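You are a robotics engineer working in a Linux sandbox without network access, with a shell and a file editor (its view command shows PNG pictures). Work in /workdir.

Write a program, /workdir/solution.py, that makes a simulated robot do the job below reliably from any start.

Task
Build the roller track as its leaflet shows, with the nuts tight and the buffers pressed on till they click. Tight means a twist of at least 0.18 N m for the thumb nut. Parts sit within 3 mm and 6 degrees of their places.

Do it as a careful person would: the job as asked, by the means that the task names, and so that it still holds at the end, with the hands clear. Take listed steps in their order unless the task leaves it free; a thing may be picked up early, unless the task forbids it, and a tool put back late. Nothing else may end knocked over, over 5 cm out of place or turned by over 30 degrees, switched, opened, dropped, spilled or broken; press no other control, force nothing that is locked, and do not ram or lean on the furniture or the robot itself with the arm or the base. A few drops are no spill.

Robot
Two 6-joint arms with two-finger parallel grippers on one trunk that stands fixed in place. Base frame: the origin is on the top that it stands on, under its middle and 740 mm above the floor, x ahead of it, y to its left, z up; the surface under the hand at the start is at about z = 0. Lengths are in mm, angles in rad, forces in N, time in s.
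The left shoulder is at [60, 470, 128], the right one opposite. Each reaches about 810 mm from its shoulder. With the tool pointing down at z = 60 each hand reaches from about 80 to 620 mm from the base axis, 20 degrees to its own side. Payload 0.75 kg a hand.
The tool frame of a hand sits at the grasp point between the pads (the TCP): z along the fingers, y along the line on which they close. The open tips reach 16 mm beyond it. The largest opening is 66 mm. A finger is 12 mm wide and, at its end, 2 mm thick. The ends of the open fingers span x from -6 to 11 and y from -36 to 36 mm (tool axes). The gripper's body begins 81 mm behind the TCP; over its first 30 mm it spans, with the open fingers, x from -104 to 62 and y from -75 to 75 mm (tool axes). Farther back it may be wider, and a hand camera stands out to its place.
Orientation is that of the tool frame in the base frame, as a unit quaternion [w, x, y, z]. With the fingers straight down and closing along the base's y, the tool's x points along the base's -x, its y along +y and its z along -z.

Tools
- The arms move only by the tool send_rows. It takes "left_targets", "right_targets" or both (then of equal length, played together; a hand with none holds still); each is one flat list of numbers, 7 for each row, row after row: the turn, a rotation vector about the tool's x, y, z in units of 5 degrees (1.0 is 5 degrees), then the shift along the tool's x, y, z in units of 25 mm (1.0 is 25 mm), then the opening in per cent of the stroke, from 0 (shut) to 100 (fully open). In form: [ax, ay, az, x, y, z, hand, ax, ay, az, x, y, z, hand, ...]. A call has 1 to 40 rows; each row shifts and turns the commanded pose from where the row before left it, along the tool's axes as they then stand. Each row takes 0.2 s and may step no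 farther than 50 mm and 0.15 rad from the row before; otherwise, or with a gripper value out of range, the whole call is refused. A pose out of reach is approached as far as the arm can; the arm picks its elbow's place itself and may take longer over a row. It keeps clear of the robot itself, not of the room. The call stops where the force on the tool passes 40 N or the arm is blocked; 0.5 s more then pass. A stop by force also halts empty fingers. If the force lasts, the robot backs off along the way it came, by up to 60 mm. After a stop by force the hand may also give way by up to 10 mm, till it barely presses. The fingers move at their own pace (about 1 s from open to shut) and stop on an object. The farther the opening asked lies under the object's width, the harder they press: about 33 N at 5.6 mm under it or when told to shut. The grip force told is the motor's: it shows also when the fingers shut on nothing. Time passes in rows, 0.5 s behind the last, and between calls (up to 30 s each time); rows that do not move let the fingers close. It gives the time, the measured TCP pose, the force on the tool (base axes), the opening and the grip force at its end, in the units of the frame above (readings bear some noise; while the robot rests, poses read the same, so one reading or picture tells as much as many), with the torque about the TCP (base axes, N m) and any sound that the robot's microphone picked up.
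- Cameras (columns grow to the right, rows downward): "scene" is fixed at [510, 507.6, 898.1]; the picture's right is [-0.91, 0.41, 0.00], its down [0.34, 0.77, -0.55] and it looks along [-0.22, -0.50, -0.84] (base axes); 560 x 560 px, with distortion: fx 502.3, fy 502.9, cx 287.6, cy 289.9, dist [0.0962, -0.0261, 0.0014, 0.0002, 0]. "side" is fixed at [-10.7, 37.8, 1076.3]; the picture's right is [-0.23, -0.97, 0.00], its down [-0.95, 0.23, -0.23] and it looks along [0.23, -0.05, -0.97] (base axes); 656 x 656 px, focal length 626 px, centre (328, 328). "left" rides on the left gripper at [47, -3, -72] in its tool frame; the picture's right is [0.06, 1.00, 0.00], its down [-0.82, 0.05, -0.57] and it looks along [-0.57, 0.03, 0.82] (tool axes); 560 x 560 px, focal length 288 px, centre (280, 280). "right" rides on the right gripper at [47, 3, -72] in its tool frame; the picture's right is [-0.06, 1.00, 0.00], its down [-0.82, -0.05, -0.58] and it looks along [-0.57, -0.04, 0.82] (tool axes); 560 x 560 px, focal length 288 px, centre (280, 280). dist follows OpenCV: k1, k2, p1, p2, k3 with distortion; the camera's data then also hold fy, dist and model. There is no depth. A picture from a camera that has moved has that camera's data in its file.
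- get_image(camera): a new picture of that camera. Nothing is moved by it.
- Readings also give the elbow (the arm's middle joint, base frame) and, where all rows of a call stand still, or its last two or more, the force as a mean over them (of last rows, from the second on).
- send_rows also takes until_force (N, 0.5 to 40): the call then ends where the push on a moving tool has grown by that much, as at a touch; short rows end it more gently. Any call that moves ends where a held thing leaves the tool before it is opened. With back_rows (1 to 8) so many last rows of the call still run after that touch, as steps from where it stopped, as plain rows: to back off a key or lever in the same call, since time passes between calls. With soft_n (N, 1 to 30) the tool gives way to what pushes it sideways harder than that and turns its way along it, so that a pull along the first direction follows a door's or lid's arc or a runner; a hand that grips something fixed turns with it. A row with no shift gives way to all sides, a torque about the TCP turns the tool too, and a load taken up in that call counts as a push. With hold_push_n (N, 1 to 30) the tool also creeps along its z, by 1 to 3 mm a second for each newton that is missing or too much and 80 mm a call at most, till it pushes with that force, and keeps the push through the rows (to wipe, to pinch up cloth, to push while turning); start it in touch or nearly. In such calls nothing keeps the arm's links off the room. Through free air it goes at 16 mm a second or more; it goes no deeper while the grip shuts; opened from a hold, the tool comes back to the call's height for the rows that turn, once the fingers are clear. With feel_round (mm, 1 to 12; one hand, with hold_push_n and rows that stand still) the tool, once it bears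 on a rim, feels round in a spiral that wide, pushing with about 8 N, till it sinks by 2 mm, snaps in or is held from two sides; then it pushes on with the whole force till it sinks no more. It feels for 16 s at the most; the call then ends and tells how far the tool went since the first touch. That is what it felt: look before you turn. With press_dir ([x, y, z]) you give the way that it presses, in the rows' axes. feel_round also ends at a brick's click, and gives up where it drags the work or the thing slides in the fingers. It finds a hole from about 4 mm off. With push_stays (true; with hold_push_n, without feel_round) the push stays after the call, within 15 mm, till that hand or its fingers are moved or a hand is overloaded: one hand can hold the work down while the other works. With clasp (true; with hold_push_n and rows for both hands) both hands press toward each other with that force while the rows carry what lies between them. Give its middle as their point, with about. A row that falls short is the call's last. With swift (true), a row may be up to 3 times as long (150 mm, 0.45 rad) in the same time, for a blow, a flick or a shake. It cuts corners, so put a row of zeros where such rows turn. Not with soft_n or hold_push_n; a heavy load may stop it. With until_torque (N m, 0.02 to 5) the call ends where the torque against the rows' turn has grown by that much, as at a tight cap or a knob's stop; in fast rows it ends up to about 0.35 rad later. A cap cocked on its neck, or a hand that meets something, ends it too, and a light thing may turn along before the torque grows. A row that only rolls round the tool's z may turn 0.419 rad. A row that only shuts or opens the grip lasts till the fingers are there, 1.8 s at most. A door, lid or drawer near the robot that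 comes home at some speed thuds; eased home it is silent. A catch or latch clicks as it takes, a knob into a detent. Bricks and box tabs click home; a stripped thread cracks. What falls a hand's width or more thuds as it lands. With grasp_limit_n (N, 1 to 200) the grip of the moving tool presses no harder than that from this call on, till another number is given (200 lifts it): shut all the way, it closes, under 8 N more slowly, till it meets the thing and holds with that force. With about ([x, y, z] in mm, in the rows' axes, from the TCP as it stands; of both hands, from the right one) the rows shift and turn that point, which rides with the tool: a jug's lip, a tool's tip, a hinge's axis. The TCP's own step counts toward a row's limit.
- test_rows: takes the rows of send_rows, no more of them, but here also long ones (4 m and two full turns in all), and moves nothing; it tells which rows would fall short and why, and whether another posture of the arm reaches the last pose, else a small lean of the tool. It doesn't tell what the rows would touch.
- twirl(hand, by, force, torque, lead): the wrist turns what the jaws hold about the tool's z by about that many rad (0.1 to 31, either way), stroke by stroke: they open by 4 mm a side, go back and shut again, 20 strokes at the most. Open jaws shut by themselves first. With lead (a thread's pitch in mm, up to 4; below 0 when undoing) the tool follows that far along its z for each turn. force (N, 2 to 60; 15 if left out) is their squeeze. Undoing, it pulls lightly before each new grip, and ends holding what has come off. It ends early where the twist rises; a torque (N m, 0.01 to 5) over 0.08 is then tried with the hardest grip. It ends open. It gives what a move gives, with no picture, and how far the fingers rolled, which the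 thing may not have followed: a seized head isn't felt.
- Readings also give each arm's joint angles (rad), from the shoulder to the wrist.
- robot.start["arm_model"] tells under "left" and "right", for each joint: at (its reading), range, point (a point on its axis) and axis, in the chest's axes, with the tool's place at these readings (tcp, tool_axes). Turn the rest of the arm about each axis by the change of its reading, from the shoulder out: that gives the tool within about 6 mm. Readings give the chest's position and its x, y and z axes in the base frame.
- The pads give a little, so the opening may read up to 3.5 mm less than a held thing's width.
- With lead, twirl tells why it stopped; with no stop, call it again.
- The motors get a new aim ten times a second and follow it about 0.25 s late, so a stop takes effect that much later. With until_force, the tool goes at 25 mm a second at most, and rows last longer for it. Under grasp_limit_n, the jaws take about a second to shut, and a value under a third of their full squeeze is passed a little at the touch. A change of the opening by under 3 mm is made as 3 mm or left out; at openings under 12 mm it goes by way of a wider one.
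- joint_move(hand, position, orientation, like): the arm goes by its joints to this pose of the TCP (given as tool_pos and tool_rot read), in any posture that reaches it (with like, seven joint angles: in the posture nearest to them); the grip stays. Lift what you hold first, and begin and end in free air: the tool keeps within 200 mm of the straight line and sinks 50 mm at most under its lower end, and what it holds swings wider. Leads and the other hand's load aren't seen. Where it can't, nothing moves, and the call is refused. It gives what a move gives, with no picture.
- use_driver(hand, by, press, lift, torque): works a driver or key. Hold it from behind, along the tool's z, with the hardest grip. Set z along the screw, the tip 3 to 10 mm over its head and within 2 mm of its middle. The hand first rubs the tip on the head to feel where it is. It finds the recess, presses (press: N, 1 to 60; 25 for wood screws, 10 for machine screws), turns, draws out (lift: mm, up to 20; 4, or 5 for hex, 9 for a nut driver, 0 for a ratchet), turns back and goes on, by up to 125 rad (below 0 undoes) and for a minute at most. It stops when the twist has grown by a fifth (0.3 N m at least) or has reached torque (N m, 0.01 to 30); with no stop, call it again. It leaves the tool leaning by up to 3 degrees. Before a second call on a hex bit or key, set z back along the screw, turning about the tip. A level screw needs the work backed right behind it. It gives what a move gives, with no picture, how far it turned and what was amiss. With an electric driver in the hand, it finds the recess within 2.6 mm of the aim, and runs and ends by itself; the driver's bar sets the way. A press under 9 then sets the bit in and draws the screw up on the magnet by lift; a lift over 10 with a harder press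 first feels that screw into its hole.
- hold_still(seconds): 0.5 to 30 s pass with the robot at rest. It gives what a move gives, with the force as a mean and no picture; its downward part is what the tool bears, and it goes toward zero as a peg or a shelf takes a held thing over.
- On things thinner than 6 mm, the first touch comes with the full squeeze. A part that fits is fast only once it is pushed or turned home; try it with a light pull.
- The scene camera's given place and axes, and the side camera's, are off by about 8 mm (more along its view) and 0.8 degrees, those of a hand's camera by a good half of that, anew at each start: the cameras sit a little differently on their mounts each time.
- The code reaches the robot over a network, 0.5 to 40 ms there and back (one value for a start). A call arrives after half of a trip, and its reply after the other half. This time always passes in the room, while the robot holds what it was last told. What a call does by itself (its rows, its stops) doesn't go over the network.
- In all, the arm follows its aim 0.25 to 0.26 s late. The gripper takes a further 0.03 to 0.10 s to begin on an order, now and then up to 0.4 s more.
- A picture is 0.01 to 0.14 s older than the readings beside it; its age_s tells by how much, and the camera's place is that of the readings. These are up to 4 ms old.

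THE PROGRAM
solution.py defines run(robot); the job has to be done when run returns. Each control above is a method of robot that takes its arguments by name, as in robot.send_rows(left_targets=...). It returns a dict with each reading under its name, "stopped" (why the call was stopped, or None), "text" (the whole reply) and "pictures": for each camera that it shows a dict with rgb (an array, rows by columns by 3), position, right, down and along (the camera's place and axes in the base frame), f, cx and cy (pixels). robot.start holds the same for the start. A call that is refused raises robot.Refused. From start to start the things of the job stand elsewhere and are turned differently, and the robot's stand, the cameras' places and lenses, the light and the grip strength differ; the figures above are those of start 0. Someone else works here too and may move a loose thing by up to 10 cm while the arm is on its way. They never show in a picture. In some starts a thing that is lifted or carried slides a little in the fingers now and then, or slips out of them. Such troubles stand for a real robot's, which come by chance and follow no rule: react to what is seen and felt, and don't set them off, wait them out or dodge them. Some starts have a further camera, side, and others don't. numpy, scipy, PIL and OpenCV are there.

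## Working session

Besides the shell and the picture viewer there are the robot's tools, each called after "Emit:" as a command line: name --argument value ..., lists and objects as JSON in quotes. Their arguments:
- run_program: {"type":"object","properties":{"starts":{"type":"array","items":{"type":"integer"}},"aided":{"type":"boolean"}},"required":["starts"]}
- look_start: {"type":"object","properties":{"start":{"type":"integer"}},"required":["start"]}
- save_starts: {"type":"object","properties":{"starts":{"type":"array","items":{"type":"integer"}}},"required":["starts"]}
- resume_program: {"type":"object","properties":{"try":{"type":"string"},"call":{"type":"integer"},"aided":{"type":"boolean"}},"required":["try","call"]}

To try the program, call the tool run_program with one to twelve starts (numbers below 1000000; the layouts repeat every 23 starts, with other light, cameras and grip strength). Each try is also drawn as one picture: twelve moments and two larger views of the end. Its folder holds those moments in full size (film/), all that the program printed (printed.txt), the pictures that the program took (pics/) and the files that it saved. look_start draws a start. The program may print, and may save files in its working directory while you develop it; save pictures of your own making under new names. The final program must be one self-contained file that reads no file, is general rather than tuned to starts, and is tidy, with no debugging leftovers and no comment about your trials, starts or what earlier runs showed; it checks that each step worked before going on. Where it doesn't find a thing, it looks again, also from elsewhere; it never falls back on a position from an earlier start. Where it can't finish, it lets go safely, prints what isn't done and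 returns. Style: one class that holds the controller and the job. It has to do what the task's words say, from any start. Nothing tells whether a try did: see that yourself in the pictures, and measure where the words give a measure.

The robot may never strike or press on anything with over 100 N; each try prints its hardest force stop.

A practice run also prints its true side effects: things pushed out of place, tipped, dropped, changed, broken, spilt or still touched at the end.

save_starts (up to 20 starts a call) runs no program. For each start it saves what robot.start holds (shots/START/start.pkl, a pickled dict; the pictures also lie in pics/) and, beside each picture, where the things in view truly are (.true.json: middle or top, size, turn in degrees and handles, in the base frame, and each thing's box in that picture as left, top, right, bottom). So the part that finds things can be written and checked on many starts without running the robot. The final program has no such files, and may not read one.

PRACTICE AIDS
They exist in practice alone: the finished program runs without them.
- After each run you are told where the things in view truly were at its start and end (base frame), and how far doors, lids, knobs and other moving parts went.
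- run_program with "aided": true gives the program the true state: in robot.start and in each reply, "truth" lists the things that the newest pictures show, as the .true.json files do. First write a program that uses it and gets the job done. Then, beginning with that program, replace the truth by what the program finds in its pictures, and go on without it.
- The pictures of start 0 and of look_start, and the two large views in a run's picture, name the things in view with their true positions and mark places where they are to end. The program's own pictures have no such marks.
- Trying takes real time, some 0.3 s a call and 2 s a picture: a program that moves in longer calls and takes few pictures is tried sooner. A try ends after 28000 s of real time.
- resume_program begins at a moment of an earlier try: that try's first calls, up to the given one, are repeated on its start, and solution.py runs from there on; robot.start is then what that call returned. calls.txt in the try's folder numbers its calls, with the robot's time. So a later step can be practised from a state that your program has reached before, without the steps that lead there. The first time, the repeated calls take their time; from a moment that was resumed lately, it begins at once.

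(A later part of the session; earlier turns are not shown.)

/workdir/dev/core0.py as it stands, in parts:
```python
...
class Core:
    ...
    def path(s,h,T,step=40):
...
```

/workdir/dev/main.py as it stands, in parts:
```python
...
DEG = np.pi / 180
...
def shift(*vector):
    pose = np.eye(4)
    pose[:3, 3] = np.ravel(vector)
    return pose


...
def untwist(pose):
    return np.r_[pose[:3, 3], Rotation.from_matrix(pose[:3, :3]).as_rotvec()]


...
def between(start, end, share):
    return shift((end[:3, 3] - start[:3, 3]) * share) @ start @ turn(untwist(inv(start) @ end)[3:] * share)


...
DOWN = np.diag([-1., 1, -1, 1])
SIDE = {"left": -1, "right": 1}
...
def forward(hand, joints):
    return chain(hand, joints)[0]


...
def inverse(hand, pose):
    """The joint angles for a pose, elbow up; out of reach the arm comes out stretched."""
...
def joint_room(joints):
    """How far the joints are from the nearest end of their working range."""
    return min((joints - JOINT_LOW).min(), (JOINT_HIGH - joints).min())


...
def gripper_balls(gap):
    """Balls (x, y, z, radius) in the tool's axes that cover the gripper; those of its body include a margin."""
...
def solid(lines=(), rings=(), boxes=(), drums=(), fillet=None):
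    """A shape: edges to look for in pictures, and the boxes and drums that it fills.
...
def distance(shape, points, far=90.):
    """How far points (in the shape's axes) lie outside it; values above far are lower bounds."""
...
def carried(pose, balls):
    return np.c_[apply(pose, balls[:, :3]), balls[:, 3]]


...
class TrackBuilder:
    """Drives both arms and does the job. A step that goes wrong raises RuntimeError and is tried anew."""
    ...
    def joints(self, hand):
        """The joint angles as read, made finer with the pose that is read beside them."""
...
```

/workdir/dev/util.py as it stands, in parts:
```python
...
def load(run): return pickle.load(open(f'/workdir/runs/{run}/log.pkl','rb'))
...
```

```bash
cd /workdir/dev; cat src/5_finding.py src/6_planning.py src/9_end.py
```

```text
    # ---- calibration

    def look(self, hand, masked=True):
        arm = self.arms[hand]
        picture = self.robot.get_image(camera=hand)["pictures"][hand]
        view = make_view(picture, arm.camera, self.reading[hand + "_grip_width"] if masked else None, arm.wood)
        view.hand, view.joints = hand, self.joints(hand)
        view.pose = self.tool(hand) @ arm.camera
        return view

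    def find_mount(self, hand):
        """Find the camera's place on the hand from the fingers' edges at two openings."""
        arm = self.arms[hand]
        pose, doubt = inv(arm.mount), arm.mount_doubt
        for gap in (STROKE, 30):
            self.send(hand, [], gap, rest=1)
            view, outline = self.look(hand, masked=False), finger_outline(self.reading[hand + "_grip_width"])
            fit = locate(view, outline, pose, doubt, tries=3000)
            fit = refine(view, outline, pose, doubt, fit.pose, rounds=((2, 0.6), (2, 0.5)))
            if fit.score > 0.7:
                pose, doubt = fit.pose, inv(inv(doubt) + 2 * fit.information)
        arm.mount, arm.mount_doubt = inv(pose), doubt + np.diag([0.1, 0.05, 0.15, 5e-4, 5e-4, 5e-4]) ** 2
        self.adopt(self.errors)
        self.send(hand, [], STROKE, rest=1)

    def expect(self, view, frame):
        """The frame's pose in a view by the present errors, and how it changes with each of them."""
        def predict(errors):
            offsets, camera, stand = self.model(view.hand, errors)
            return (inv(stand @ forward(view.hand, view.joints + offsets) @ camera)
                    @ frame @ twist([*errors[36:38], 0, 0, 0, errors[38]]))

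        pose = predict(self.errors)
        return pose, np.transpose([untwist(inv(pose) @ predict(self.errors + 1e-4 * one)) / 1e-4 for one in np.eye(39)])

    def adjust(self, views, frame):
        """Fit both arms' errors and the frame's place to all views of it. Gives their covariance."""
        prior = np.diag(([0.02, 0.015, 0.015, 0.06, 0.025, 0.06] + [1] * 6 + [1.5] * 3 + [0.007] * 3) * 2
                        + [25, 25, 0.1]) ** 2
        prior[6:12, 6:12], prior[24:30, 24:30] = self.arms["left"].mount_doubt, self.arms["right"].mount_doubt
        for settled in (False, False, True):
            information, pull = inv(prior), -inv(prior) @ self.errors
            for view in views:
                pose, effect = self.expect(view, frame)
                miss = untwist(inv(pose) @ view.fit.pose)
                weight = inv(inv(view.fit.information + 1e-6 * np.eye(6)) + spread([0.15] * 3 + [6e-4] * 3, inv(pose)))
                weight /= max(1, settled * miss @ weight @ miss / 15)
                information += effect.T @ weight @ effect
                pull += effect.T @ weight @ miss
            self.adopt(self.errors + np.linalg.solve(information, pull))
        self.frame = frame @ twist([*self.errors[36:38], 0, 0, 0, self.errors[38]])
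        return inv(information)

    def vantage(self, hand, point, yaw, pitch, roll, away):
        """A pose from which the camera sees a point, as near to the asked one as the arm reaches safely."""
        clearance, home = self.gauge(hand, STROKE), (np.array([250, -300 * SIDE[hand], 0]) - point) * (1, 1, 0)
        changes = grid(range(0, 300, 15), range(0, 40, 8), range(0, 80, 20), range(-150, 151, 50))
        for back, less, rise, swing in changes[np.argsort(abs(changes) @ (1, 3, 1.5, 2), kind="stable")]:
            pose = turn(Z * (yaw + swing) * DEG) @ turn(Y * (pitch - less) * DEG) @ turn(X * roll * DEG) @ DOWN
            pose = shift(point + home / norm(home) * back + Z * rise) @ pose @ shift(0.42 * away, 0, -0.9 * away)
            if self.room(hand, pose) > 0.02 and clearance(self.posture(hand, pose)) > 10:
                return pose
        raise RuntimeError(f"the {hand} arm can't get a view")

    def heading(self, hand, point):
        return np.arctan2(*(point - SHOULDER[hand])[1::-1]) / DEG

    def spot_frame(self, view, error):
        """Search a whole view for the frame; error is how far off the camera's pose may be, in mm."""
        fits = []
        for guess in frame_guesses(view):
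            pose = inv(view.pose) @ guess
            doubt = spread([8, 8, 0.1, 1e-3, 1e-3, 0.04], np.eye(4)) + spread([error] * 3 + [error / 170] * 3, inv(pose))
            fits.append(locate(view, FRAME, pose, doubt, tries=3000))
        return max((fit for fit in fits if fit.score > 0.72 and fit.count > 150), key=lambda fit: fit.score, default=None)

    def find_frame(self, hands, error):
        for hand, point, yaw in itertools.product(hands, ((230, -40), (200, 60), (260, -140)), (0, 40)):
            self.park(OTHER[hand])
            self.travel(hand, self.vantage(hand, np.r_[point, 40], yaw * SIDE[hand], 25, 0, 210), STROKE)
            view = self.look(hand)
            fit = self.spot_frame(view, error)
            if fit:
                return upright(view.pose @ fit.pose)
        raise RuntimeError("the frame can't be found")

    def calibrate(self):
        """Learn each arm's true geometry from eight views of the frame. Gives the views, or None if they disagree."""
        frame = self.find_frame(("right", "left"), 5)
        views, self.errors[36:] = [], 0
        doubt = self.adjust(views, frame)
        for hand in ("right", "left"):
            self.park(OTHER[hand])
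            side, middle = SIDE[hand], self.frame[:3, 3] + 40 * Z
            out = self.heading(hand, middle) * side
            for yaw, pitch, roll, away, beyond in (
                    (0, 30, 0, 200, -30), (-20, 5, 15, 130, -40), (10, 20, 25, 130, 40), (out - 60, 20, 10, 150, -70),
                    (out, 25, 0, 190, 0), (out, 0, 0, 130, -20), (out + 50, 10, -15, 140, -50),
                    (out + 50, 20, 25, 130, 30)):
                self.travel(hand, self.vantage(hand, middle + Y * beyond * side, yaw * side, pitch, roll * side, away))
                self.send(hand, [], rest=1)
                view = self.look(hand)
                pose, effect = self.expect(view, frame)
                fit = locate(view, FRAME, pose, 1.5 * effect @ doubt @ effect.T + np.diag([0.3] * 3 + [1e-3] * 3) ** 2,
                             tries=3000)
                view.fit = refine(view, FRAME, fit.pose, 100 * np.eye(6), fit.pose, rounds=((3, 1), (2, 0.6)))
                if view.fit.score > 0.72:
                    views.append(view)
                    doubt = self.adjust(views, frame)
            if sum(view.hand == hand for view in views) < 6:
                return None
        for view in views:
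            view.pose = self.tool(view.hand, view.joints) @ self.arms[view.hand].camera
        for hand, arm in self.arms.items():
            arm.wood = np.median([view.wood for view in views if view.hand == hand], 0)
        return views

    # ---- finding the parts

    def assembly(self):
        """The frame with what is fitted to it, as one shape. A roller's ends tell nothing, as it slides lengthwise."""
        return joined([(FRAME, np.eye(4))] + [(ROLLER_SIDES if "roller" in part.name else part.kind.shape, part.seat)
                                              for part in self.parts if part.done])

    def blockers(self, view, without=None, loose=False):
        """Shapes that may hide something in a view, posed in the camera's axes: all, or all but the assembly."""
        things = [(grown(part.kind.shape, 2.5 if part.hand else 0), self.place(part)) for part in self.parts
                  if part is not without and not part.lost and not (loose and part.done)]
        if not loose:
            things += [(FRAME, self.frame)] + [part.holder for part in self.parts if part.holder]
        return [(shape, inv(view.pose) @ pose) for shape, pose in things]

    def fit_part(self, view, name, pose, sigmas, without=None):
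        """Fit a part near a pose that is known to these deviations along and about the base's axes."""
        kind, others = KINDS[name], self.blockers(view, without)
        if name in HOLDERS and not (without and without.holder) and pose[2, 3] < kind.rests[0][1] + 3:
            others.append((HOLDERS[name], inv(view.pose) @ pose))
        fit = (relocate if without else locate)(view, kind.shape, inv(view.pose) @ pose,
                                                spread(sigmas, inv(facing(pose))), others)
        share = 0.35 if without and fit.score > 0.8 else 0.7
        fit.good = fit.score > 0.62 and fit.count >= 24 and colour_share(view, kind, fit.pose, others) > share
        fit.evidence = hole_evidence(view, fit.pose, others) if name == "buffer" else 0.
        fit.range, fit.pose = norm(fit.pose[:3, 3]), view.pose @ fit.pose
        return fit

    def weigh(self, part, fits):
        """Add up what fits tell about a buffer's two ends, and turn it round if they speak for that."""
        part.evidence += sum(fit.evidence * (fit.pose[:3, 2] @ part.pose[:3, 2]) for fit in fits)
        if part.evidence < 0:
            part.evidence = -part.evidence
            self.put(part, part.pose @ END_OVER)

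    def fits_there(self, kind, pose, without=None):
        """Whether a part could be at a pose without running into what is known."""
        balls = apply(pose, kind.balls[:, :3])
        return all((distance(shape, apply(inv(at), balls)) - kind.balls[:, 3]).min() > -5
                   for shape, at in self.things(without) if shape is not TRAY and (without is None or not without.holder
                                                                                   or shape is not without.holder[0]))

    def sightings(self, view, name, rests, without=None):
        """All good fits in a view of a kind of part that lies in one of these ways, and isn't something else."""
        kind, fits = KINDS[name], []
        for lying, height, size, heights in rests:
            for spot in blobs(from_above(view, kind.colour, heights)[0], size):
                pose = shift(Z * height) @ spot @ lying
                if self.on_table(pose[:3, 3]) and self.fits_there(kind, pose, without):
                    swing = np.clip(3 / size[0], 0.02, 0.1) if size[0] > size[1] else 1e-3
                    fits.append(self.fit_part(view, name, pose, [3, 3, 0.6, 0.004, 0.004, swing], without))
        return [fit for fit in fits if fit.good]

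    def on_table(self, point):
        shape, pose = self.fixtures["leaflet"]
        local = apply(inv(pose), point)
        return point[0] > -40 and point[1] < 420 and not (local[0] > -5 and abs(local[1]) < 215 and shape is LEAFLET)

    def find_leaflet(self, views):
        """Fit the leaflet's board, starting from where its white foot meets the table."""
        fits = []
        for view in views:
            white = from_above(view, "white", (0,))[0] & (MAP[..., 0] > 470) & (MAP[..., 0] < 620)
            white = cv2.morphologyEx(white.astype(np.uint8), cv2.MORPH_OPEN, np.ones((9, 2), np.uint8)) > 0
            white &= abs(MAP[..., 1] + 90) < 300
            rows = np.flatnonzero(white.any(1))
            if len(rows) > 60:
                foot = MAP[rows, white[rows].argmax(1)]
                for y in (foot[:, 1].min() + 215, foot[:, 1].max() - 215):
                    pose = shift(np.percentile(foot[:, 0], 30), y, 0) @ LEAFLET_LEAN
                    fit = locate(view, LEAFLET, inv(view.pose) @ pose,
                                 spread([5, 10, 0.5, 0.003, 0.01, 0.04], inv(facing(pose))), self.blockers(view),
                                 tries=1500)
                    fits.append((fit.score * min(fit.count, 80) * (fit.score > 0.6), view.pose @ fit.pose))
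        merit, pose = max(fits, key=lambda entry: entry[0], default=(0, None))
        if merit > 25:
            self.fixtures["leaflet"] = LEAFLET, pose

    def find_walls(self, views):
        """The walls to the right and ahead stand where the table's wood is last seen."""
        wood, covered = np.sum([from_above(view, "wood", (0,)) for view in views], 0)
        right = MAP[:, 0, 1][wood[:, 150:].sum(1) > 0.4 * covered[:, 150:].sum(1) + 20].min(initial=-585)
        ahead = MAP[0, :, 0][wood[:220].sum(0) > 0.4 * covered[:220].sum(0) + 10].max(initial=690)
        self.fixtures["walls"] = walls(right, ahead), np.eye(4)

    def glance(self, point, yaw=0, pitch=18, away=215):
        """A view from well above of the table round a point, by the hand that is nearer or is carrying something."""
        point = np.r_[point[:2], 0]
        hand = min(SIDE, key=lambda hand: (self.arms[hand].load is None, norm(point - SHOULDER[hand])))
        self.park(OTHER[hand])
        self.travel(hand, self.vantage(hand, point, self.heading(hand, point) + yaw, pitch, 0, away),
                    None if self.arms[hand].load else STROKE)
        return self.look(hand)

    def take_stock(self, views):
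        """List the parts that these views show. Tells whether they are all there."""
        self.parts = []
        self.fixtures.pop("tray", None)
        unseen = self.fixtures.pop("unseen")
        for name in sorted(KINDS, key=lambda name: -KINDS[name].rests[0][2][0]):
            fits = [fit for view in views for fit in self.sightings(view, name, KINDS[name].rests)]
            for _ in range(KINDS[name].count):
                if fits:
                    groups = [[fit for fit in fits if norm(fit.pose[:, 3] - one.pose[:, 3]) < 14] for one in fits]
                    group = max(groups, key=lambda group: sum(fit.score - 0.5 for fit in group))
                    best = max(group, key=lambda fit: fit.score * min(fit.count, 60) ** 0.3 / fit.range ** 0.2)
                    part = new_part(name, best.pose)
                    self.weigh(part, group)
                    self.parts.append(part)
                    fits = [fit for fit in fits if distance(KINDS[name].shape,
                                                            apply(inv(best.pose), fit.pose[None, :3, 3]))[0] > 4]
        racked = [part.pose for part in self.parts if "roller" in part.name and part.pose[2, 3] > 18]
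        if racked:
            self.fixtures["tray"] = TRAY, shift(*np.mean(racked, 0)[:2, 3], 0) @ facing(upright(racked[0]))
        self.fixtures["unseen"] = unseen
        return len(self.parts) == sum(kind.count for kind in KINDS.values())

    def survey(self, views):
        """Look over the table till all parts are found, from other sides where some are missing."""
        for yaw in (0, 60, -60):
            views += [self.glance(point, yaw) for point in LOOKOUTS]
            self.find_leaflet(views)
            self.find_walls(views)
            if self.take_stock(views):
                break
        del self.fixtures["unseen"]

    def search(self, part):
        """Look for a part that isn't where it was: first there, then all over the table."""
        last = self.place(part)[:2, 3]
        points = sorted(LOOKOUTS, key=lambda point: norm(point - last))
        for point, yaw in [(last, 0), (last, 50), *((point, yaw) for yaw in (0, -50) for point in points)]:
            view = self.glance(point, yaw)
            fits = self.sightings(view, part.name, part.kind.rests + part.kind.falls, part)
            if point is last:
                fits.append(self.fit_part(view, part.name, self.place(part), [2, 2, 2, 0.03, 0.03, 0.03], part))
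            best = max((fit for fit in fits if fit.good), key=lambda fit: fit.score, default=None)
            if best:
                part.lost, part.evidence = False, 0.
                self.put(part, best.pose)
                self.weigh(part, [best])
                if part.holder and abs(best.pose[2, 3] - part.holder[1][2, 3]) < 4:
                    part.holder = part.holder[0], best.pose
                return
        raise LookupError(f"the {part.name} can't be found")

    def find_hole(self, part):
        """Look at a buffer from several sides, till it is plain which end has the hole."""
        point = part.pose[:3, 3]
        ahead = point - min(SHOULDER.values(), key=lambda shoulder: norm(point - shoulder))
        along = (np.arctan2(*part.pose[1::-1, 2]) - np.arctan2(*ahead[1::-1])) / DEG
        yaws = sorted((along + np.array([0, 180, 30, 210, -30, 150]) + 180) % 360 - 180, key=abs)
        for yaw in yaws[::2] + yaws[1::2]:
            if part.evidence < 0.7:
                view = self.glance(point, yaw, -8, 150)
                if in_sight(view, apply(inv(view.pose) @ part.pose, part.kind.skin), self.blockers(view, part)).all():
                    self.sense_part(view, part)

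    def search_frame(self):
        """Look for the frame from above, all round where it was."""
        for yaw in (0, 50, -50):
            view = self.glance(self.frame[:2, 3], yaw)
            steps = sorted(grid(*[range(-100, 101, 25)] * 2, [0]), key=norm)
            guesses = [upright(self.frame) @ shift(step) for step in steps]
            for guess in (guesses[0], *frame_guesses(view), *guesses[1:]):
                pose = inv(view.pose) @ guess
                doubt = spread([10, 10, 0.1, 2e-4, 2e-4, 0.08], np.eye(4)) + spread([0.6] * 3 + [0.003] * 3, inv(pose))
                fit = locate(view, self.assembly(), pose, doubt, self.blockers(view, loose=True), tries=3000)
                if fit.score > 0.72 and fit.count > 100:
                    self.frame, self.frame_lost = view.pose @ fit.pose, False
                    return
        raise LookupError("the frame can't be found")

    # ---- planning

    def spot_pose(self, spot):
        return spot.pose if spot.seat is None else self.frame @ spot.seat

    def stance(self, hand, part, pose, grip):
        """The best tool pose for holding a part by a grip at a pose, with its cost; None if there is none."""
        kind, options, best = part.kind, [], None
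        plumb = part.name == "thumb nut" and pose[2, 3] > 70
        cants = RAIL_CANTS if part.name == "rail" and part.hand is None and pose[2, 3] < 20 else (0,)
        for same, cant in itertools.product(kind.alike, cants):
            tool = pose @ turn(X * cant * DEG) @ same @ inv(grip)
            lean = np.arccos(max(-tool[2, 2], -1) * 0.999999)
            if lean < (5 if plumb else 62) * DEG and self.room(hand, tool) > 0.02:
                room = min(self.room(hand, each) for each in (tool, shift(Z * kind.lift) @ tool, tool @ STANDOFF))
                if room > 0.02:
                    failed = sum(offset(tool, other.tool) < 12 for other in self.failures if other.hand == hand)
                    rolled = plumb * max(SIDE[hand] * self.posture(hand, tool)[5] + 0.5, 0)
                    options.append(((lean / 0.6) ** 2 + 0.08 / room + 1.5 * failed + 0.4 * rolled + abs(cant) / 12, tool))
        clearance = options and self.gauge(hand, kind.width + kind.play, without=(part,), alone=True)
        for cost, tool in sorted(options, key=lambda option: option[0]):
            if best and cost > best.cost - 0.2:
                break
            spare = clearance(self.posture(hand, tool))
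            if spare > 0.5:
                spare = min(spare, *(clearance(self.posture(hand, each)) - extra for each, extra in (
                    (tool @ shift(Z * -15), 0), (tool @ STANDOFF, 3), (shift(Z * kind.lift) @ tool, 2))))
            if spare > 0.5 and (best is None or cost + 2 / spare < best.cost):
                best = Record(hand=hand, grip=grip, tool=tool, cost=cost + 2 / spare)
        return best

    def stances(self, part, pose, choices):
        """For those of the choices of hand and grip that serve at a pose, the stance."""
        found = {key: self.stance(key[0], part, pose, grip) for key, grip in choices.items()}
        return {key: stance for key, stance in found.items() if stance}

    def best_stance(self, part, pose):
        found = self.stances(part, pose, {(hand, number): grip for hand in SIDE
                                          for number, (grip, _) in enumerate(grips(part.name))})
        if not found:
            raise RuntimeError(f"the {part.name} can't be reached")
        return min(found.values(), key=lambda stance: stance.cost)

    def free_spots(self, part, count=8):
        """Roomy places on the table, those that both arms reach first."""
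        points = grid(range(90, 460, 15), range(-330, 200, 15), [15])
        free = np.min([distance(shape, apply(inv(pose), points)) for shape, pose in self.things(part)], 0)
        reach = cdist(points, list(SHOULDER.values())).max(1)
        merit, spots = np.minimum(free, 70) - 0.5 * (reach - 560).clip(0), []
        for point in points[free > 30][np.argsort(-merit[free > 30])]:
            if len(spots) < count and all(norm(point - other) > 50 for other in spots):
                spots.append(point)
        return [point * (1, 1, 0) for point in spots]

    def stopovers(self, part, takers):
        """Places where a part can change hands or grips: a free slot, a spot on the table, or in the air."""
        if "roller" in part.name:
            taken = [self.place(other)[:3, 3] for other in self.parts]
            return [Record(seat=slot, air=False) for slot in SLOTS
                    if norm(taken - (self.frame @ slot)[:3, 3], axis=1).min() > 25]
        if part.name in HOLDERS:
            return [Record(seat=None, pose=shift(x, y, 190) @ ACROSS, air=True) for x, y in ((300, 0), (360, 0), (300, -80))]
        lying, height = part.kind.rests[0][:2]
        return [Record(seat=None, air=False,
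                       pose=shift(point + Z * height) @ turn(Z * (self.heading(hand, point) + 180) * DEG) @ lying)
                for point in self.free_spots(part) for hand in takers]

    def plan(self, part, seat):
        """How to take a part (stance), where to bring it next (spot) and, in the air, who takes it there (taker)."""
        kind = part.kind
        choices = {(hand, number): grip for hand in SIDE for number, (grip, _) in enumerate(grips(part.name))}
        extra = {key: grips(part.name)[key[1]][1] for key in choices}
        if part.hand:
            starts = {(part.hand, -1): Record(hand=part.hand, grip=part.grip, cost=0)}
            choices[part.hand, -1], extra[part.hand, -1] = part.grip, 0
        else:
            starts = self.stances(part, self.place(part), choices)
        ends = self.stances(part, self.frame @ seat, choices)
        plans = [Record(stance=starts[key], spot=Record(seat=seat, air=False), cost=starts[key].cost + end.cost + extra[key])
                 for key, end in ends.items() if key in starts]
        for spot in self.stopovers(part, {hand for hand, _ in ends}) if starts and ends else ():
            least = min(start.cost for start in starts.values()) + min(end.cost for end in ends.values()) + STOPOVER
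            if any(plan.cost < least + (plan.spot.seat is not seat) * 2.5 for plan in plans):
                break
            there = self.stances(part, self.spot_pose(spot), {key: choices[key] for key in {*starts, *ends}})
            for first, second in itertools.product(starts.keys() & there.keys(), ends.keys() & there.keys()):
                pair = there[first], there[second]
                if not spot.air or first[0] != second[0] and 3 < apart(*(
                        self.body(one.hand, self.posture(one.hand, one.tool), kind.width + kind.play) for one in pair)):
                    plans.append(Record(stance=starts[first], spot=spot, giver=pair[0], taker=pair[1], cost=(
                        starts[first].cost + pair[0].cost + pair[1].cost + ends[second].cost + extra[first]
                        + extra[second] + STOPOVER)))
        if not plans:
            raise RuntimeError(f"no way to bring the {part.name} to its place")
        return min(plans, key=lambda plan: plan.cost)

def run(robot):
    TrackBuilder(robot).build()
```

```bash
cd /workdir/dev; cat harness.py; cat wrapper.py; cat L.sh; cat show.py; ls ../runs | tail -15; df -h /workdir | tail -1
```

```text
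"""Development wrapper: logs, overlays, checkpoints."""
import pickle,time,os,sys,traceback,glob
import numpy as np, cv2
import main
from main import *
np.set_printoptions(linewidth=200,suppress=True,precision=2)
LOG=open('log.txt','w',buffering=1)
def log(*a): print(*a,file=LOG)
def six(T): return (untwist(T)*[1,1,1,57.3,57.3,57.3]).round(1)
class Proxy:
    def __init__(s,r): s.r=r;s.n=0;s.start=r.start;s.Refused=r.Refused;s.last=None;s.truth=r.start.get('truth');s.t0=time.time()
    def __getattr__(s,name):
        f=getattr(s.r,name)
        def g(**k):
            s.n+=1;o=f(**k)
            if name=='get_image': s.last=o['pictures'][k['camera']];s.truth=o.get('truth')
            else:
                extra=[l for l in o['text'].split('\n') if l and not l.startswith(('left_','right_','time:','chest','left joints allow','right joints allow','stops so far','stopped in'))]
                if extra or o.get('stopped'): log(f'  [{s.n}] {name}',{a:b for a,b in k.items() if 'targets' not in a},'STOPPED' if o.get('stopped') else '',o.get('stopped') or '',extra)
            return o
        return g
def draw(view,items,rgb,k=1):
    im=np.clip(cv2.resize(rgb[:,:,::-1],None,fx=k,fy=k,interpolation=cv2.INTER_CUBIC)*1.3,0,255).astype(np.uint8)
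    for j,(s,T,others) in enumerate(items):
        e=visible_edges(view,s,T,others);t=e.normals[:,::-1]*[1,-1]
        for a,b in zip((e.pixels+.5)*k-.5,t): cv2.line(im,tuple(np.rint((a-b*1.2)*16).astype(int)),tuple(np.rint((a+b*1.2)*16).astype(int)),[(0,0,255),(0,255,0),(255,0,255),(255,255,0)][j%4],1,cv2.LINE_AA,4)
    return im
class Dev(TrackBuilder):
    def state(s):
        d={k:v for k,v in s.__dict__.items() if k not in('robot','mishaps')};d['reading']={k:v for k,v in s.reading.items() if k not in('pictures','truth')}
        d['fixtures']={k:(next((n for n in('TRAY','LEAFLET','ROBOT') if getattr(main,n) is sh),sh),p) for k,(sh,p) in s.fixtures.items()}
        memo={}
        def light(p):
            if id(p) not in memo: memo[id(p)]=Record(**{**p.__dict__,'kind':None,'holder':p.holder and p.holder[1].tolist()})
            return memo[id(p)]
        d['parts']=[light(p) for p in s.parts];d['arms']={h:Record(**{**a.__dict__,'load':a.load and light(a.load)}) for h,a in s.arms.items()}
        return d
    def restore(s,d):
        s.__dict__.update(d);s.fixtures={k:(getattr(main,sh) if isinstance(sh,str) else sh,p) for k,(sh,p) in s.fixtures.items()}
        for sh,_ in s.fixtures.values(): sh.__dict__.setdefault('fillet',None)
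        for p in s.parts: p.__dict__.update({**dict(lost=False,mishaps=0,evidence=0.),**p.__dict__});p.kind=KINDS[p.name];p.holder=p.holder and (HOLDERS[p.name],np.array(p.holder))
    def checkpoint(s,tag=''):
        os.makedirs('ck',exist_ok=True);pickle.dump(s.state(),open(f'ck/{s.robot.n}.pkl','wb'));log(f'== checkpoint {s.robot.n} t={s.reading["time"]} real={time.time()-s.robot.t0:.0f} cpu={time.process_time():.0f}',tag)
    def look(s,hand,masked=True):
        v=super().look(hand,masked);v.n=s.robot.n;os.makedirs('v',exist_ok=True);p=s.robot.last
        pickle.dump(dict(png=cv2.imencode('.jpg',p['rgb'],[cv2.IMWRITE_JPEG_QUALITY,98,cv2.IMWRITE_JPEG_SAMPLING_FACTOR,cv2.IMWRITE_JPEG_SAMPLING_FACTOR_444])[1],f=p['f'],cx=p['cx'],cy=p['cy'],hand=hand,joints=v.joints,pose=v.pose,gap=s.reading[hand+'_grip_width'] if masked else None,state=s.state(),truth=s.robot.truth),open(f'v/{v.n}.pkl','wb'))
        return v
    def _n(s): return f'[{s.robot.n}]'
    def sense_frame(s,view):
        a=s.frame;f=super().sense_frame(view);log(f'    {s._n()} frame {f.score:.2f}/{f.count} d',six(inv(a)@s.frame));return f
    def sense_grip(s,view,part):
        a=part.grip;f=super().sense_grip(view,part);log(f'    {s._n()} grip {f.score:.2f}/{f.count} d',six(part.grip@inv(a)),'w',s.reading[part.hand+'_grip_width'],'in frame',(inv(s.frame)@s.place(part))[:3,3].round(1));return f
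    def fit_part(s,view,name,pose,sigmas,without=None):
        f=super().fit_part(view,name,pose,sigmas,without)
        if without is not None: log(f'    {s._n()} part {f.score:.2f}/{f.count} {f.good} d',six(inv(facing(pose)@inv(pose)@f.pose@inv(facing(pose)))@np.eye(4))*-1)
        return f
    def settle(s,hand,target,point=PAD,within=.45,span=20):
        n=s.robot.n;m=super().settle(hand,target,point,within,span);log(f'    {s._n()} settle {s.robot.n-n}x miss',m.round(1),'rot',six(inv(s.tool(hand))@target)[3:],'F',s.reading[hand+'_contact_force']);return m
    def recover(s,part):
        log('  !! mishap',s._n(),traceback.format_exc(limit=0).strip(),[f'{f.name}:{f.lineno}' for f in traceback.extract_tb(sys.exc_info()[2]) if 'main.py' in f.filename]);super().recover(part)
    def press_on(s,part,spot):
        r=super().press_on(part,spot);log(f'    {s._n()} press',r,'F',s.reading[part.hand+'_contact_force'],'h',round(s.height(part,spot),1));return r
    def push_home(s,part,spot):
        h=part.hand;r=super().push_home(part,spot);log(f'    {s._n()} home',r,'F',s.reading[h+'_contact_force'],'h',round(s.height(part,spot),1));return r
    def lower(s,part,spot,height):
        r=super().lower(part,spot,height);log(f'    {s._n()} lower',r,'F',s.reading[part.hand+'_contact_force'],'h',round(s.height(part,spot),1));return r
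    def roll_room(s,hand,part):
        r=super().roll_room(hand,part);log(f'    {s._n()} roll room',np.round(r,1));return r
    def roll(s,hand,angle,step=.4,**k):
        r=super().roll(hand,angle,step,**k)
        if k: log(f'    {s._n()} roll {angle:.2f}',r,'twist %.2f lag %.3f'%(-forward(hand,s.joints(hand))[:3,2]@s.reading[hand+'_wrist_torque'],SIDE[hand]*(s.arms[hand].aim-s.joints(hand))[5]),'w',s.reading[hand+'_grip_width'],'nut z',[round(float(s.place(p)[2,3]),1) for p in s.parts if p.name=='thumb nut' and not p.done and s.place(p)[2,3]>60])
        return r
    def finish(s):
        log('FINISH',traceback.format_exc() if sys.exc_info()[0] else '',[p.name for p in s.parts if not p.done]);super().finish()
    def sits(s,part,seat,above,aside):
        r=super().sits(part,seat,above,aside)
        if r or norm((s.frame@seat-s.place(part))[:3,3])<40: log(f'    {s._n()} SITS {part.name}',r,(inv(s.frame@seat)@s.place(part))[:3,3].round(1))
        return r
    def plan(s,part,seat):
        s.checkpoint(part.name);p=super().plan(part,seat);log(f'  plan {part.name} at {s.place(part)[:3,3].round()} {p.stance.hand} cost {p.cost:.1f} tilt {np.arccos(-p.stance.grip[2,2]*.99999)/DEG:.0f}','direct' if p.spot.seat is seat else f'via {s.spot_pose(p.spot)[:3,3].round()}');return p
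def load_view(run,n,b=None):
    d=pickle.load(open(f'/workdir/runs/{run}/v/{n}.pkl','rb'));rgb=cv2.imdecode(d['png'],1)
    own=b is None
    if own: b=Dev.__new__(Dev);b.restore(d['state'])
    v=make_view(dict(rgb=rgb,f=d['f'],cx=d['cx'],cy=d['cy']),b.arms[d['hand']].camera,d['gap'],getattr(b.arms[d['hand']],'wood',None));v.rgb=rgb;v.hand=d['hand'];v.joints=d['joints'];v.n=n;v.truth=d['truth']
    v.pose=b.tool(v.hand,v.joints)@b.arms[v.hand].camera
    return v,b
def load_ck(run,n):
    b=Dev.__new__(Dev);b.restore(pickle.load(open(f'/workdir/runs/{run}/ck/{n}.pkl','rb')));return b
def compare(b,truth):
    out=[]
    for t in truth:
        c=[b.frame[:3,3]+38*Z] if t['name']=='track frame' else [b.place(p)[:3,3] for p in b.parts if p.name in t['name']]
        d=min((x-t['centre'] for x in c),key=norm,default=None);out.append(f"{t['name'].split()[-1]}{d.round(1) if d is not None else None}")
    return ' '.join(out)
import sys; sys.path.insert(0,'/workdir/dev')
from harness import *
def run(robot):
    b=Dev(Proxy(robot))
    try:
        import json
        r=json.load(open('/workdir/dev/resume.json'))
        if r and robot.start['time']>0:
            b.restore(pickle.load(open(f'/workdir/runs/{r[0]}/ck/{r[1]}.pkl','rb')));b.robot.n=r[1]
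        b.build();b.checkpoint('end')
    except Exception: log(traceback.format_exc());b.checkpoint('failed');print('failed')
L () 
{ 
    awk -v a="$2" -v b="$3" '{ if (match($0,/\[[0-9]+\]/)) n=substr($0,RSTART+1,RLENGTH-2)+0; if ($0 ~ /checkpoint/) n=$3; if (n>=a && n<=b) print }' 023_start$1/log.txt | cut -c1-${4:-200}
}
S(){ sed 's/; the commanded pose is now the measured one//; s/(the readings are from after the stop)//; s/RuntimeError: //; s/the \(right\|left\) arm was stopped: stopped in//; s/(\(right\|left\) hand): the force on the tool passed its limit//; s/ real=.*cpu=[0-9]*//; s/.mount:[0-9]*., //'; }
"""show.py run n n ... : overlays of frame and parts on saved views"""
from harness import *
run=sys.argv[1];ims=[];k=float(os.environ.get('K',.9));crop=os.environ.get('C')
for n in map(int,sys.argv[2:]):
    v,b=load_view(run,n);back=inv(v.pose);items=[(FRAME,back@b.frame,[x for x in b.blockers(v) if x[0] is not FRAME])] if b.frame is not None else []
    items+=[(p.kind.shape,back@b.place(p),b.blockers(v,p)) for p in b.parts]
    im=draw(v,items if not os.environ.get('RAW') else [],v.rgb,k)
    if crop: x0,y0,x1,y1=(int(float(c)*k) for c in crop.split(','));im=im[y0:y1,x0:x1].copy()
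    cv2.putText(im,str(n),(4,16),0,.5,(255,255,0),1);ims.append(im)
w=max(1,1600//ims[0].shape[1]);ims+=[ims[0]*0]*(-len(ims)%w if len(ims)>w else 0)
cv2.imwrite('/tmp/a.png',np.vstack([np.hstack(ims[i:i+w]) for i in range(0,len(ims),w)]))
021_start37
021_start39
021_start42
021_start44
021_start45
023_start46
023_start49
023_start51
023_start56
023_start57
023_start58
023_start61
023_start62
023_start63
023_start68
/dev/vda        252G  5.0G   77G   7% /
```

View /workdir/start0/pics/000_side.png

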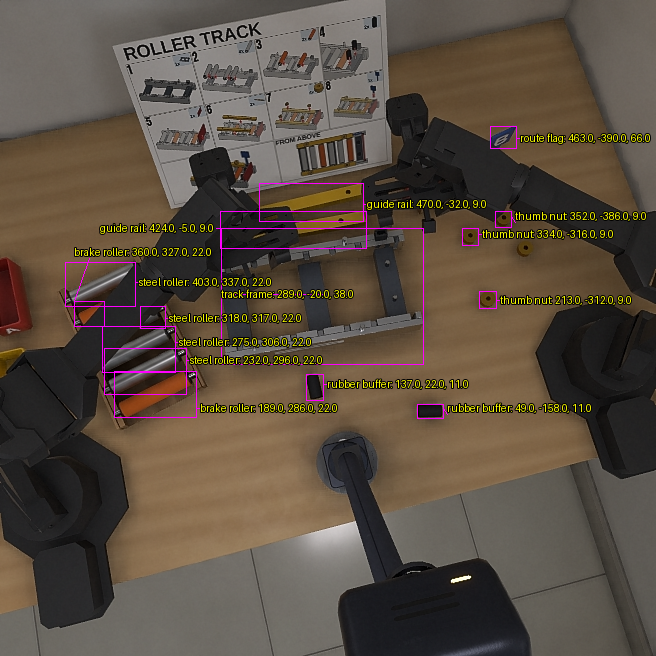

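```bash
cd /workdir; cat > solution.py <<'E'
import sys; sys.path.insert(0,'/workdir/dev')
from main import *
import pickle
def run(robot):
    b=TrackBuilder(robot);out=[]
    for hand in SIDE:
        now=forward(hand,b.joints(hand))
        for x,y in ((80,25),(80,-25),(100,0),(70,70),(70,-70)):
            for roll in range(-165,180,30):
                j=inverse(hand,shift(x,y,90)@DOWN);j[5]=roll*DEG;T=forward(hand,j)
                if joint_room(j)<0: continue
                up=shift(100,0,150)@T
                way=[now,between(now,up,.5),up,T]
                rows=[]
                for p,q in zip(way,way[1:]):
                    s=untwist(inv(p)@q);rows+=[*(s[3:]/(5*DEG)),*(s[:3]/25),57]
                try: t=robot.test_rows(**{hand+'_targets':[float(v) for v in rows]})['text']
                except robot.Refused as e: t='REFUSED '+str(e)
                out.append((hand,x,y,roll,j,t))
    pickle.dump(out,open('probe.pkl','wb'));print(len(out),out[0][-1][:300])
E
```

```text
(no output)
```

Emit:
run_program --starts '[11]' --aided true

```text
start 11: the program ran to its end; ended at 1 s after 120 calls; force stops 0; side effects: none; picture: runs/024_start11/film.png
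truly, at the start (base frame, mm): track frame middle [160.0, -45.0, 38.0], turned 90.0 degrees; steel roller middle [259.0, 258.0, 22.0], turned 19.0 degrees; steel roller middle [342.0, 286.0, 22.0], turned 19.0 degrees; brake roller middle [217.0, 244.0, 22.0], turned 19.0 degrees; steel roller middle [425.0, 314.0, 22.0], turned 19.0 degrees; steel roller middle [300.0, 272.0, 22.0], turned 19.0 degrees; brake roller middle [384.0, 300.0, 22.0], turned 19.0 degrees; guide rail middle [418.0, -58.0, 9.0], turned -89.0 degrees; guide rail middle [461.0, -44.0, 9.0], turned -91.0 degrees; stop plate middle [435.0, -332.0, 45.0], turned -86.0 degrees; route flag middle [443.0, -439.0, 66.0], turned -86.0 degrees; rubber buffer middle [516.0, -270.0, 11.0], turned -51.0 degrees; thumb nut middle [317.0, -342.0, 9.0], turned 31.0 degrees; thumb nut middle [255.0, -421.0, 9.0], turned -59.0 degrees; rubber buffer middle [491.0, -520.0, 11.0], turned 56.0 degrees; thumb nut middle [621.0, -255.0, 9.0], turned -116.0 degrees
truly, at the end (base frame, mm): track frame middle [160.0, -45.0, 38.0], turned 90.0 degrees; steel roller middle [259.0, 258.0, 22.0], turned 19.0 degrees; steel roller middle [342.0, 286.0, 22.0], turned 19.0 degrees; brake roller middle [217.0, 244.0, 22.0], turned 19.0 degrees; steel roller middle [425.0, 314.0, 22.0], turned 19.0 degrees; steel roller middle [300.0, 272.0, 22.0], turned 19.0 degrees; brake roller middle [384.0, 300.0, 22.0], turned 19.0 degrees; guide rail middle [418.0, -58.0, 9.0], turned -89.0 degrees; guide rail middle [461.0, -44.0, 9.0], turned -91.0 degrees; stop plate middle [435.0, -332.0, 45.0], turned -86.0 degrees; route flag middle [443.0, -439.0, 66.0], turned -86.0 degrees; rubber buffer middle [516.0, -270.0, 11.0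], turned -51.0 degrees; thumb nut middle [317.0, -342.0, 9.0], turned 31.0 degrees; thumb nut middle [255.0, -421.0, 9.0], turned -59.0 degrees; rubber buffer middle [491.0, -520.0, 11.0], turned 56.0 degrees; thumb nut middle [621.0, -255.0, 9.0], turned -116.0 degrees
120 left hand would fall short: row 2, 3 (row 2: joint 6 at its end (1 is at the shoulder); short by 10.0 mm and 0.105 rad; another posture of the arm reaches the last pose)
```

```bash
cd /workdir/dev; export OMP_NUM_THREADS=1; cat > t50.py <<'E'
from main import *
import pickle,re
out=pickle.load(open('../runs/024_start11/probe.pkl','rb'))
new=solid(drums=[(2,(0,0,22),48,23,0),(2,(0,0,70),35,25,0)],boxes=[((x-22,-16,z-20),(x+22,16,z+20)) for z in range(110,620,40) for x in [-12-.323*(z-100)]])
for hand,x,y,roll,j,t in out:
    B=carried(forward(hand,j),gripper_balls(38))
    c=(distance(new,B[:,:3])-B[:,3]).min()
    if 'robot' in t or 'self' in t or 'clear' in t or c<12: print(hand[0],x,y,roll,round(c),t[:170].replace(' hand would fall short',''))
print(set(re.sub(r'[-\d.]+','#',t)[:130] for *_,t in out))
E
python t50.py
```

```text
l 80 25 -165 6 left: row 2, 3 (row 2: joint 6 at its end (1 is at the shoulder); short by 10.0 mm and 0.105 rad; another posture of the arm reaches the last pose)
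l 80 25 -105 -3 left: row 2, 3 (row 2: joint 6 at its end (1 is at the shoulder); short by 63.0 mm and 1.03 rad; another posture of the arm reaches the last pose)
l 80 25 -75 -20 left: row 3 (row 3: the arm would meet the robot's body; short by 18.0 mm and 0.0 rad; no clear posture reaches the last pose from here; it does wit
l 80 25 -45 12 every row is in reach
l 80 25 -15 5 every row is in reach
l 80 25 15 6 every row is in reach
l 80 25 165 7 every row is in reach
l 80 -25 -165 6 left: row 2, 3 (row 2: joint 6 at its end (1 is at the shoulder); short by 12.0 mm and 0.122 rad; another posture of the arm reaches the last pose)
l 80 -25 -135 3 left: row 2, 3 (row 2: joint 6 at its end (1 is at the shoulder); short by 50.0 mm and 0.576 rad; another posture of the arm reaches the last pose)
l 80 -25 -105 -19 left: row 2, 3 (row 2: joint 6 at its end (1 is at the shoulder); short by 74.0 mm and 1.047 rad; no clear posture reaches the last pose from here; 
l 80 -25 -75 5 every row is in reach
l 80 -25 -45 11 every row is in reach
l 80 -25 -15 8 every row is in reach
l 80 -25 15 9 every row is in reach
l 80 -25 165 7 every row is in reach
l 100 0 -105 -6 left: row 2, 3 (row 2: joint 6 at its end (1 is at the shoulder); short by 62.0 mm and 1.065 rad; another posture of the arm reaches the last pose)
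l 100 0 -75 -2 every row is in reach
l 70 70 -75 -9 every row is in reach
l 70 70 -45 -12 every row is in reach
l 70 70 15 12 every row is in reach
l 70 -70 -135 -15 left: row 2, 3 (row 2: joint 6 at its end (1 is at the shoulder); short by 60.0 mm and 0.593 rad; no clear posture reaches the last pose from here; 
l 70 -70 -105 -5 left: row 2, 3 (row 2: joint 6 at its end (1 is at the shoulder); short by 89.0 mm and 1.065 rad; another posture of the arm reaches the last pose)
r 80 25 -165 6 right: row 2, 3 (row 2: joint 6 at its end (1 is at the shoulder); short by 24.0 mm and 0.105 rad; another posture of the arm reaches the last pose)
r 80 25 -135 3 right: row 2, 3 (row 2: joint 6 at its end (1 is at the shoulder); short by 89.0 mm and 0.541 rad; another posture of the arm reaches the last pose)
r 80 25 -105 -19 right: row 2, 3 (row 2: joint 6 at its end (1 is at the shoulder); short by 134.0 mm and 0.96 rad; no clear posture reaches the last pose from here;
r 80 25 -75 5 every row is in reach
r 80 25 -45 11 every row is in reach
r 80 25 -15 8 every row is in reach
r 80 25 15 9 every row is in reach
r 80 25 165 7 every row is in reach
r 80 -25 -165 6 right: row 2, 3 (row 2: joint 6 at its end (1 is at the shoulder); short by 18.0 mm and 0.087 rad; another posture of the arm reaches the last pose)
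r 80 -25 -105 -3 right: row 2, 3 (row 2: joint 6 at its end (1 is at the shoulder); short by 117.0 mm and 0.942 rad; another posture of the arm reaches the last pose
r 80 -25 -75 -20 right: row 3 (row 3: the arm would meet the robot's body; short by 20.0 mm and 0.0 rad; no clear posture reaches the last pose from here; it does wi
r 80 -25 -45 12 every row is in reach
r 80 -25 -15 5 every row is in reach
r 80 -25 15 6 every row is in reach
r 80 -25 165 7 every row is in reach
r 100 0 -105 -6 right: row 2, 3 (row 2: joint 6 at its end (1 is at the shoulder); short by 122.0 mm and 0.977 rad; another posture of the arm reaches the last pose
r 100 0 -75 -2 every row is in reach
r 70 70 -135 -15 right: row 2, 3 (row 2: joint 6 at its end (1 is at the shoulder); short by 101.0 mm and 0.559 rad; no clear posture reaches the last pose from here
r 70 70 -105 -5 right: row 2, 3 (row 2: joint 6 at its end (1 is at the shoulder); short by 152.0 mm and 0.995 rad; another posture of the arm reaches the last pose
r 70 -70 -75 -9 every row is in reach
r 70 -70 -45 -12 right: row 3 (row 3: the arm would meet the robot's body; short by 4.0 mm and 0.0 rad; no clear posture reaches the last pose from here; it does wit
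r 70 -70 15 12 every row is in reach
{"left hand would fall short: row # (row #: the arm would meet the robot's body; short by # mm and # rad; no clear posture reaches t", 'right hand would fall short: row #, # (row #: the arm is stretched; short by # mm and # rad; another posture of the arm reaches th', "right hand would fall short: row # (row #: the arm would meet the robot's body; short by # mm and # rad; no clear posture reaches ", 'left hand would fall short: row #, # (row #: joint # at its end (# is at the shoulder); short by # mm and # rad; no clear posture ', 'left hand would fall short: row #, # (row #: the arm is stretched; short by # mm and # rad; another posture of the arm reaches the', 'every row is in reach', 'right hand would fall short: row #, # (row #: joint # at its end (# is at the shoulder); short by # mm and # rad; no clear posture', 'left hand would fall short: row #, # (row #: joint # at its end (# is at the shoulder); short by # mm and # rad; another posture o', 'right hand would fall short: row #, # (row #: joint # at its end (# is at the shoulder); short by # mm and # rad; another posture '}
```

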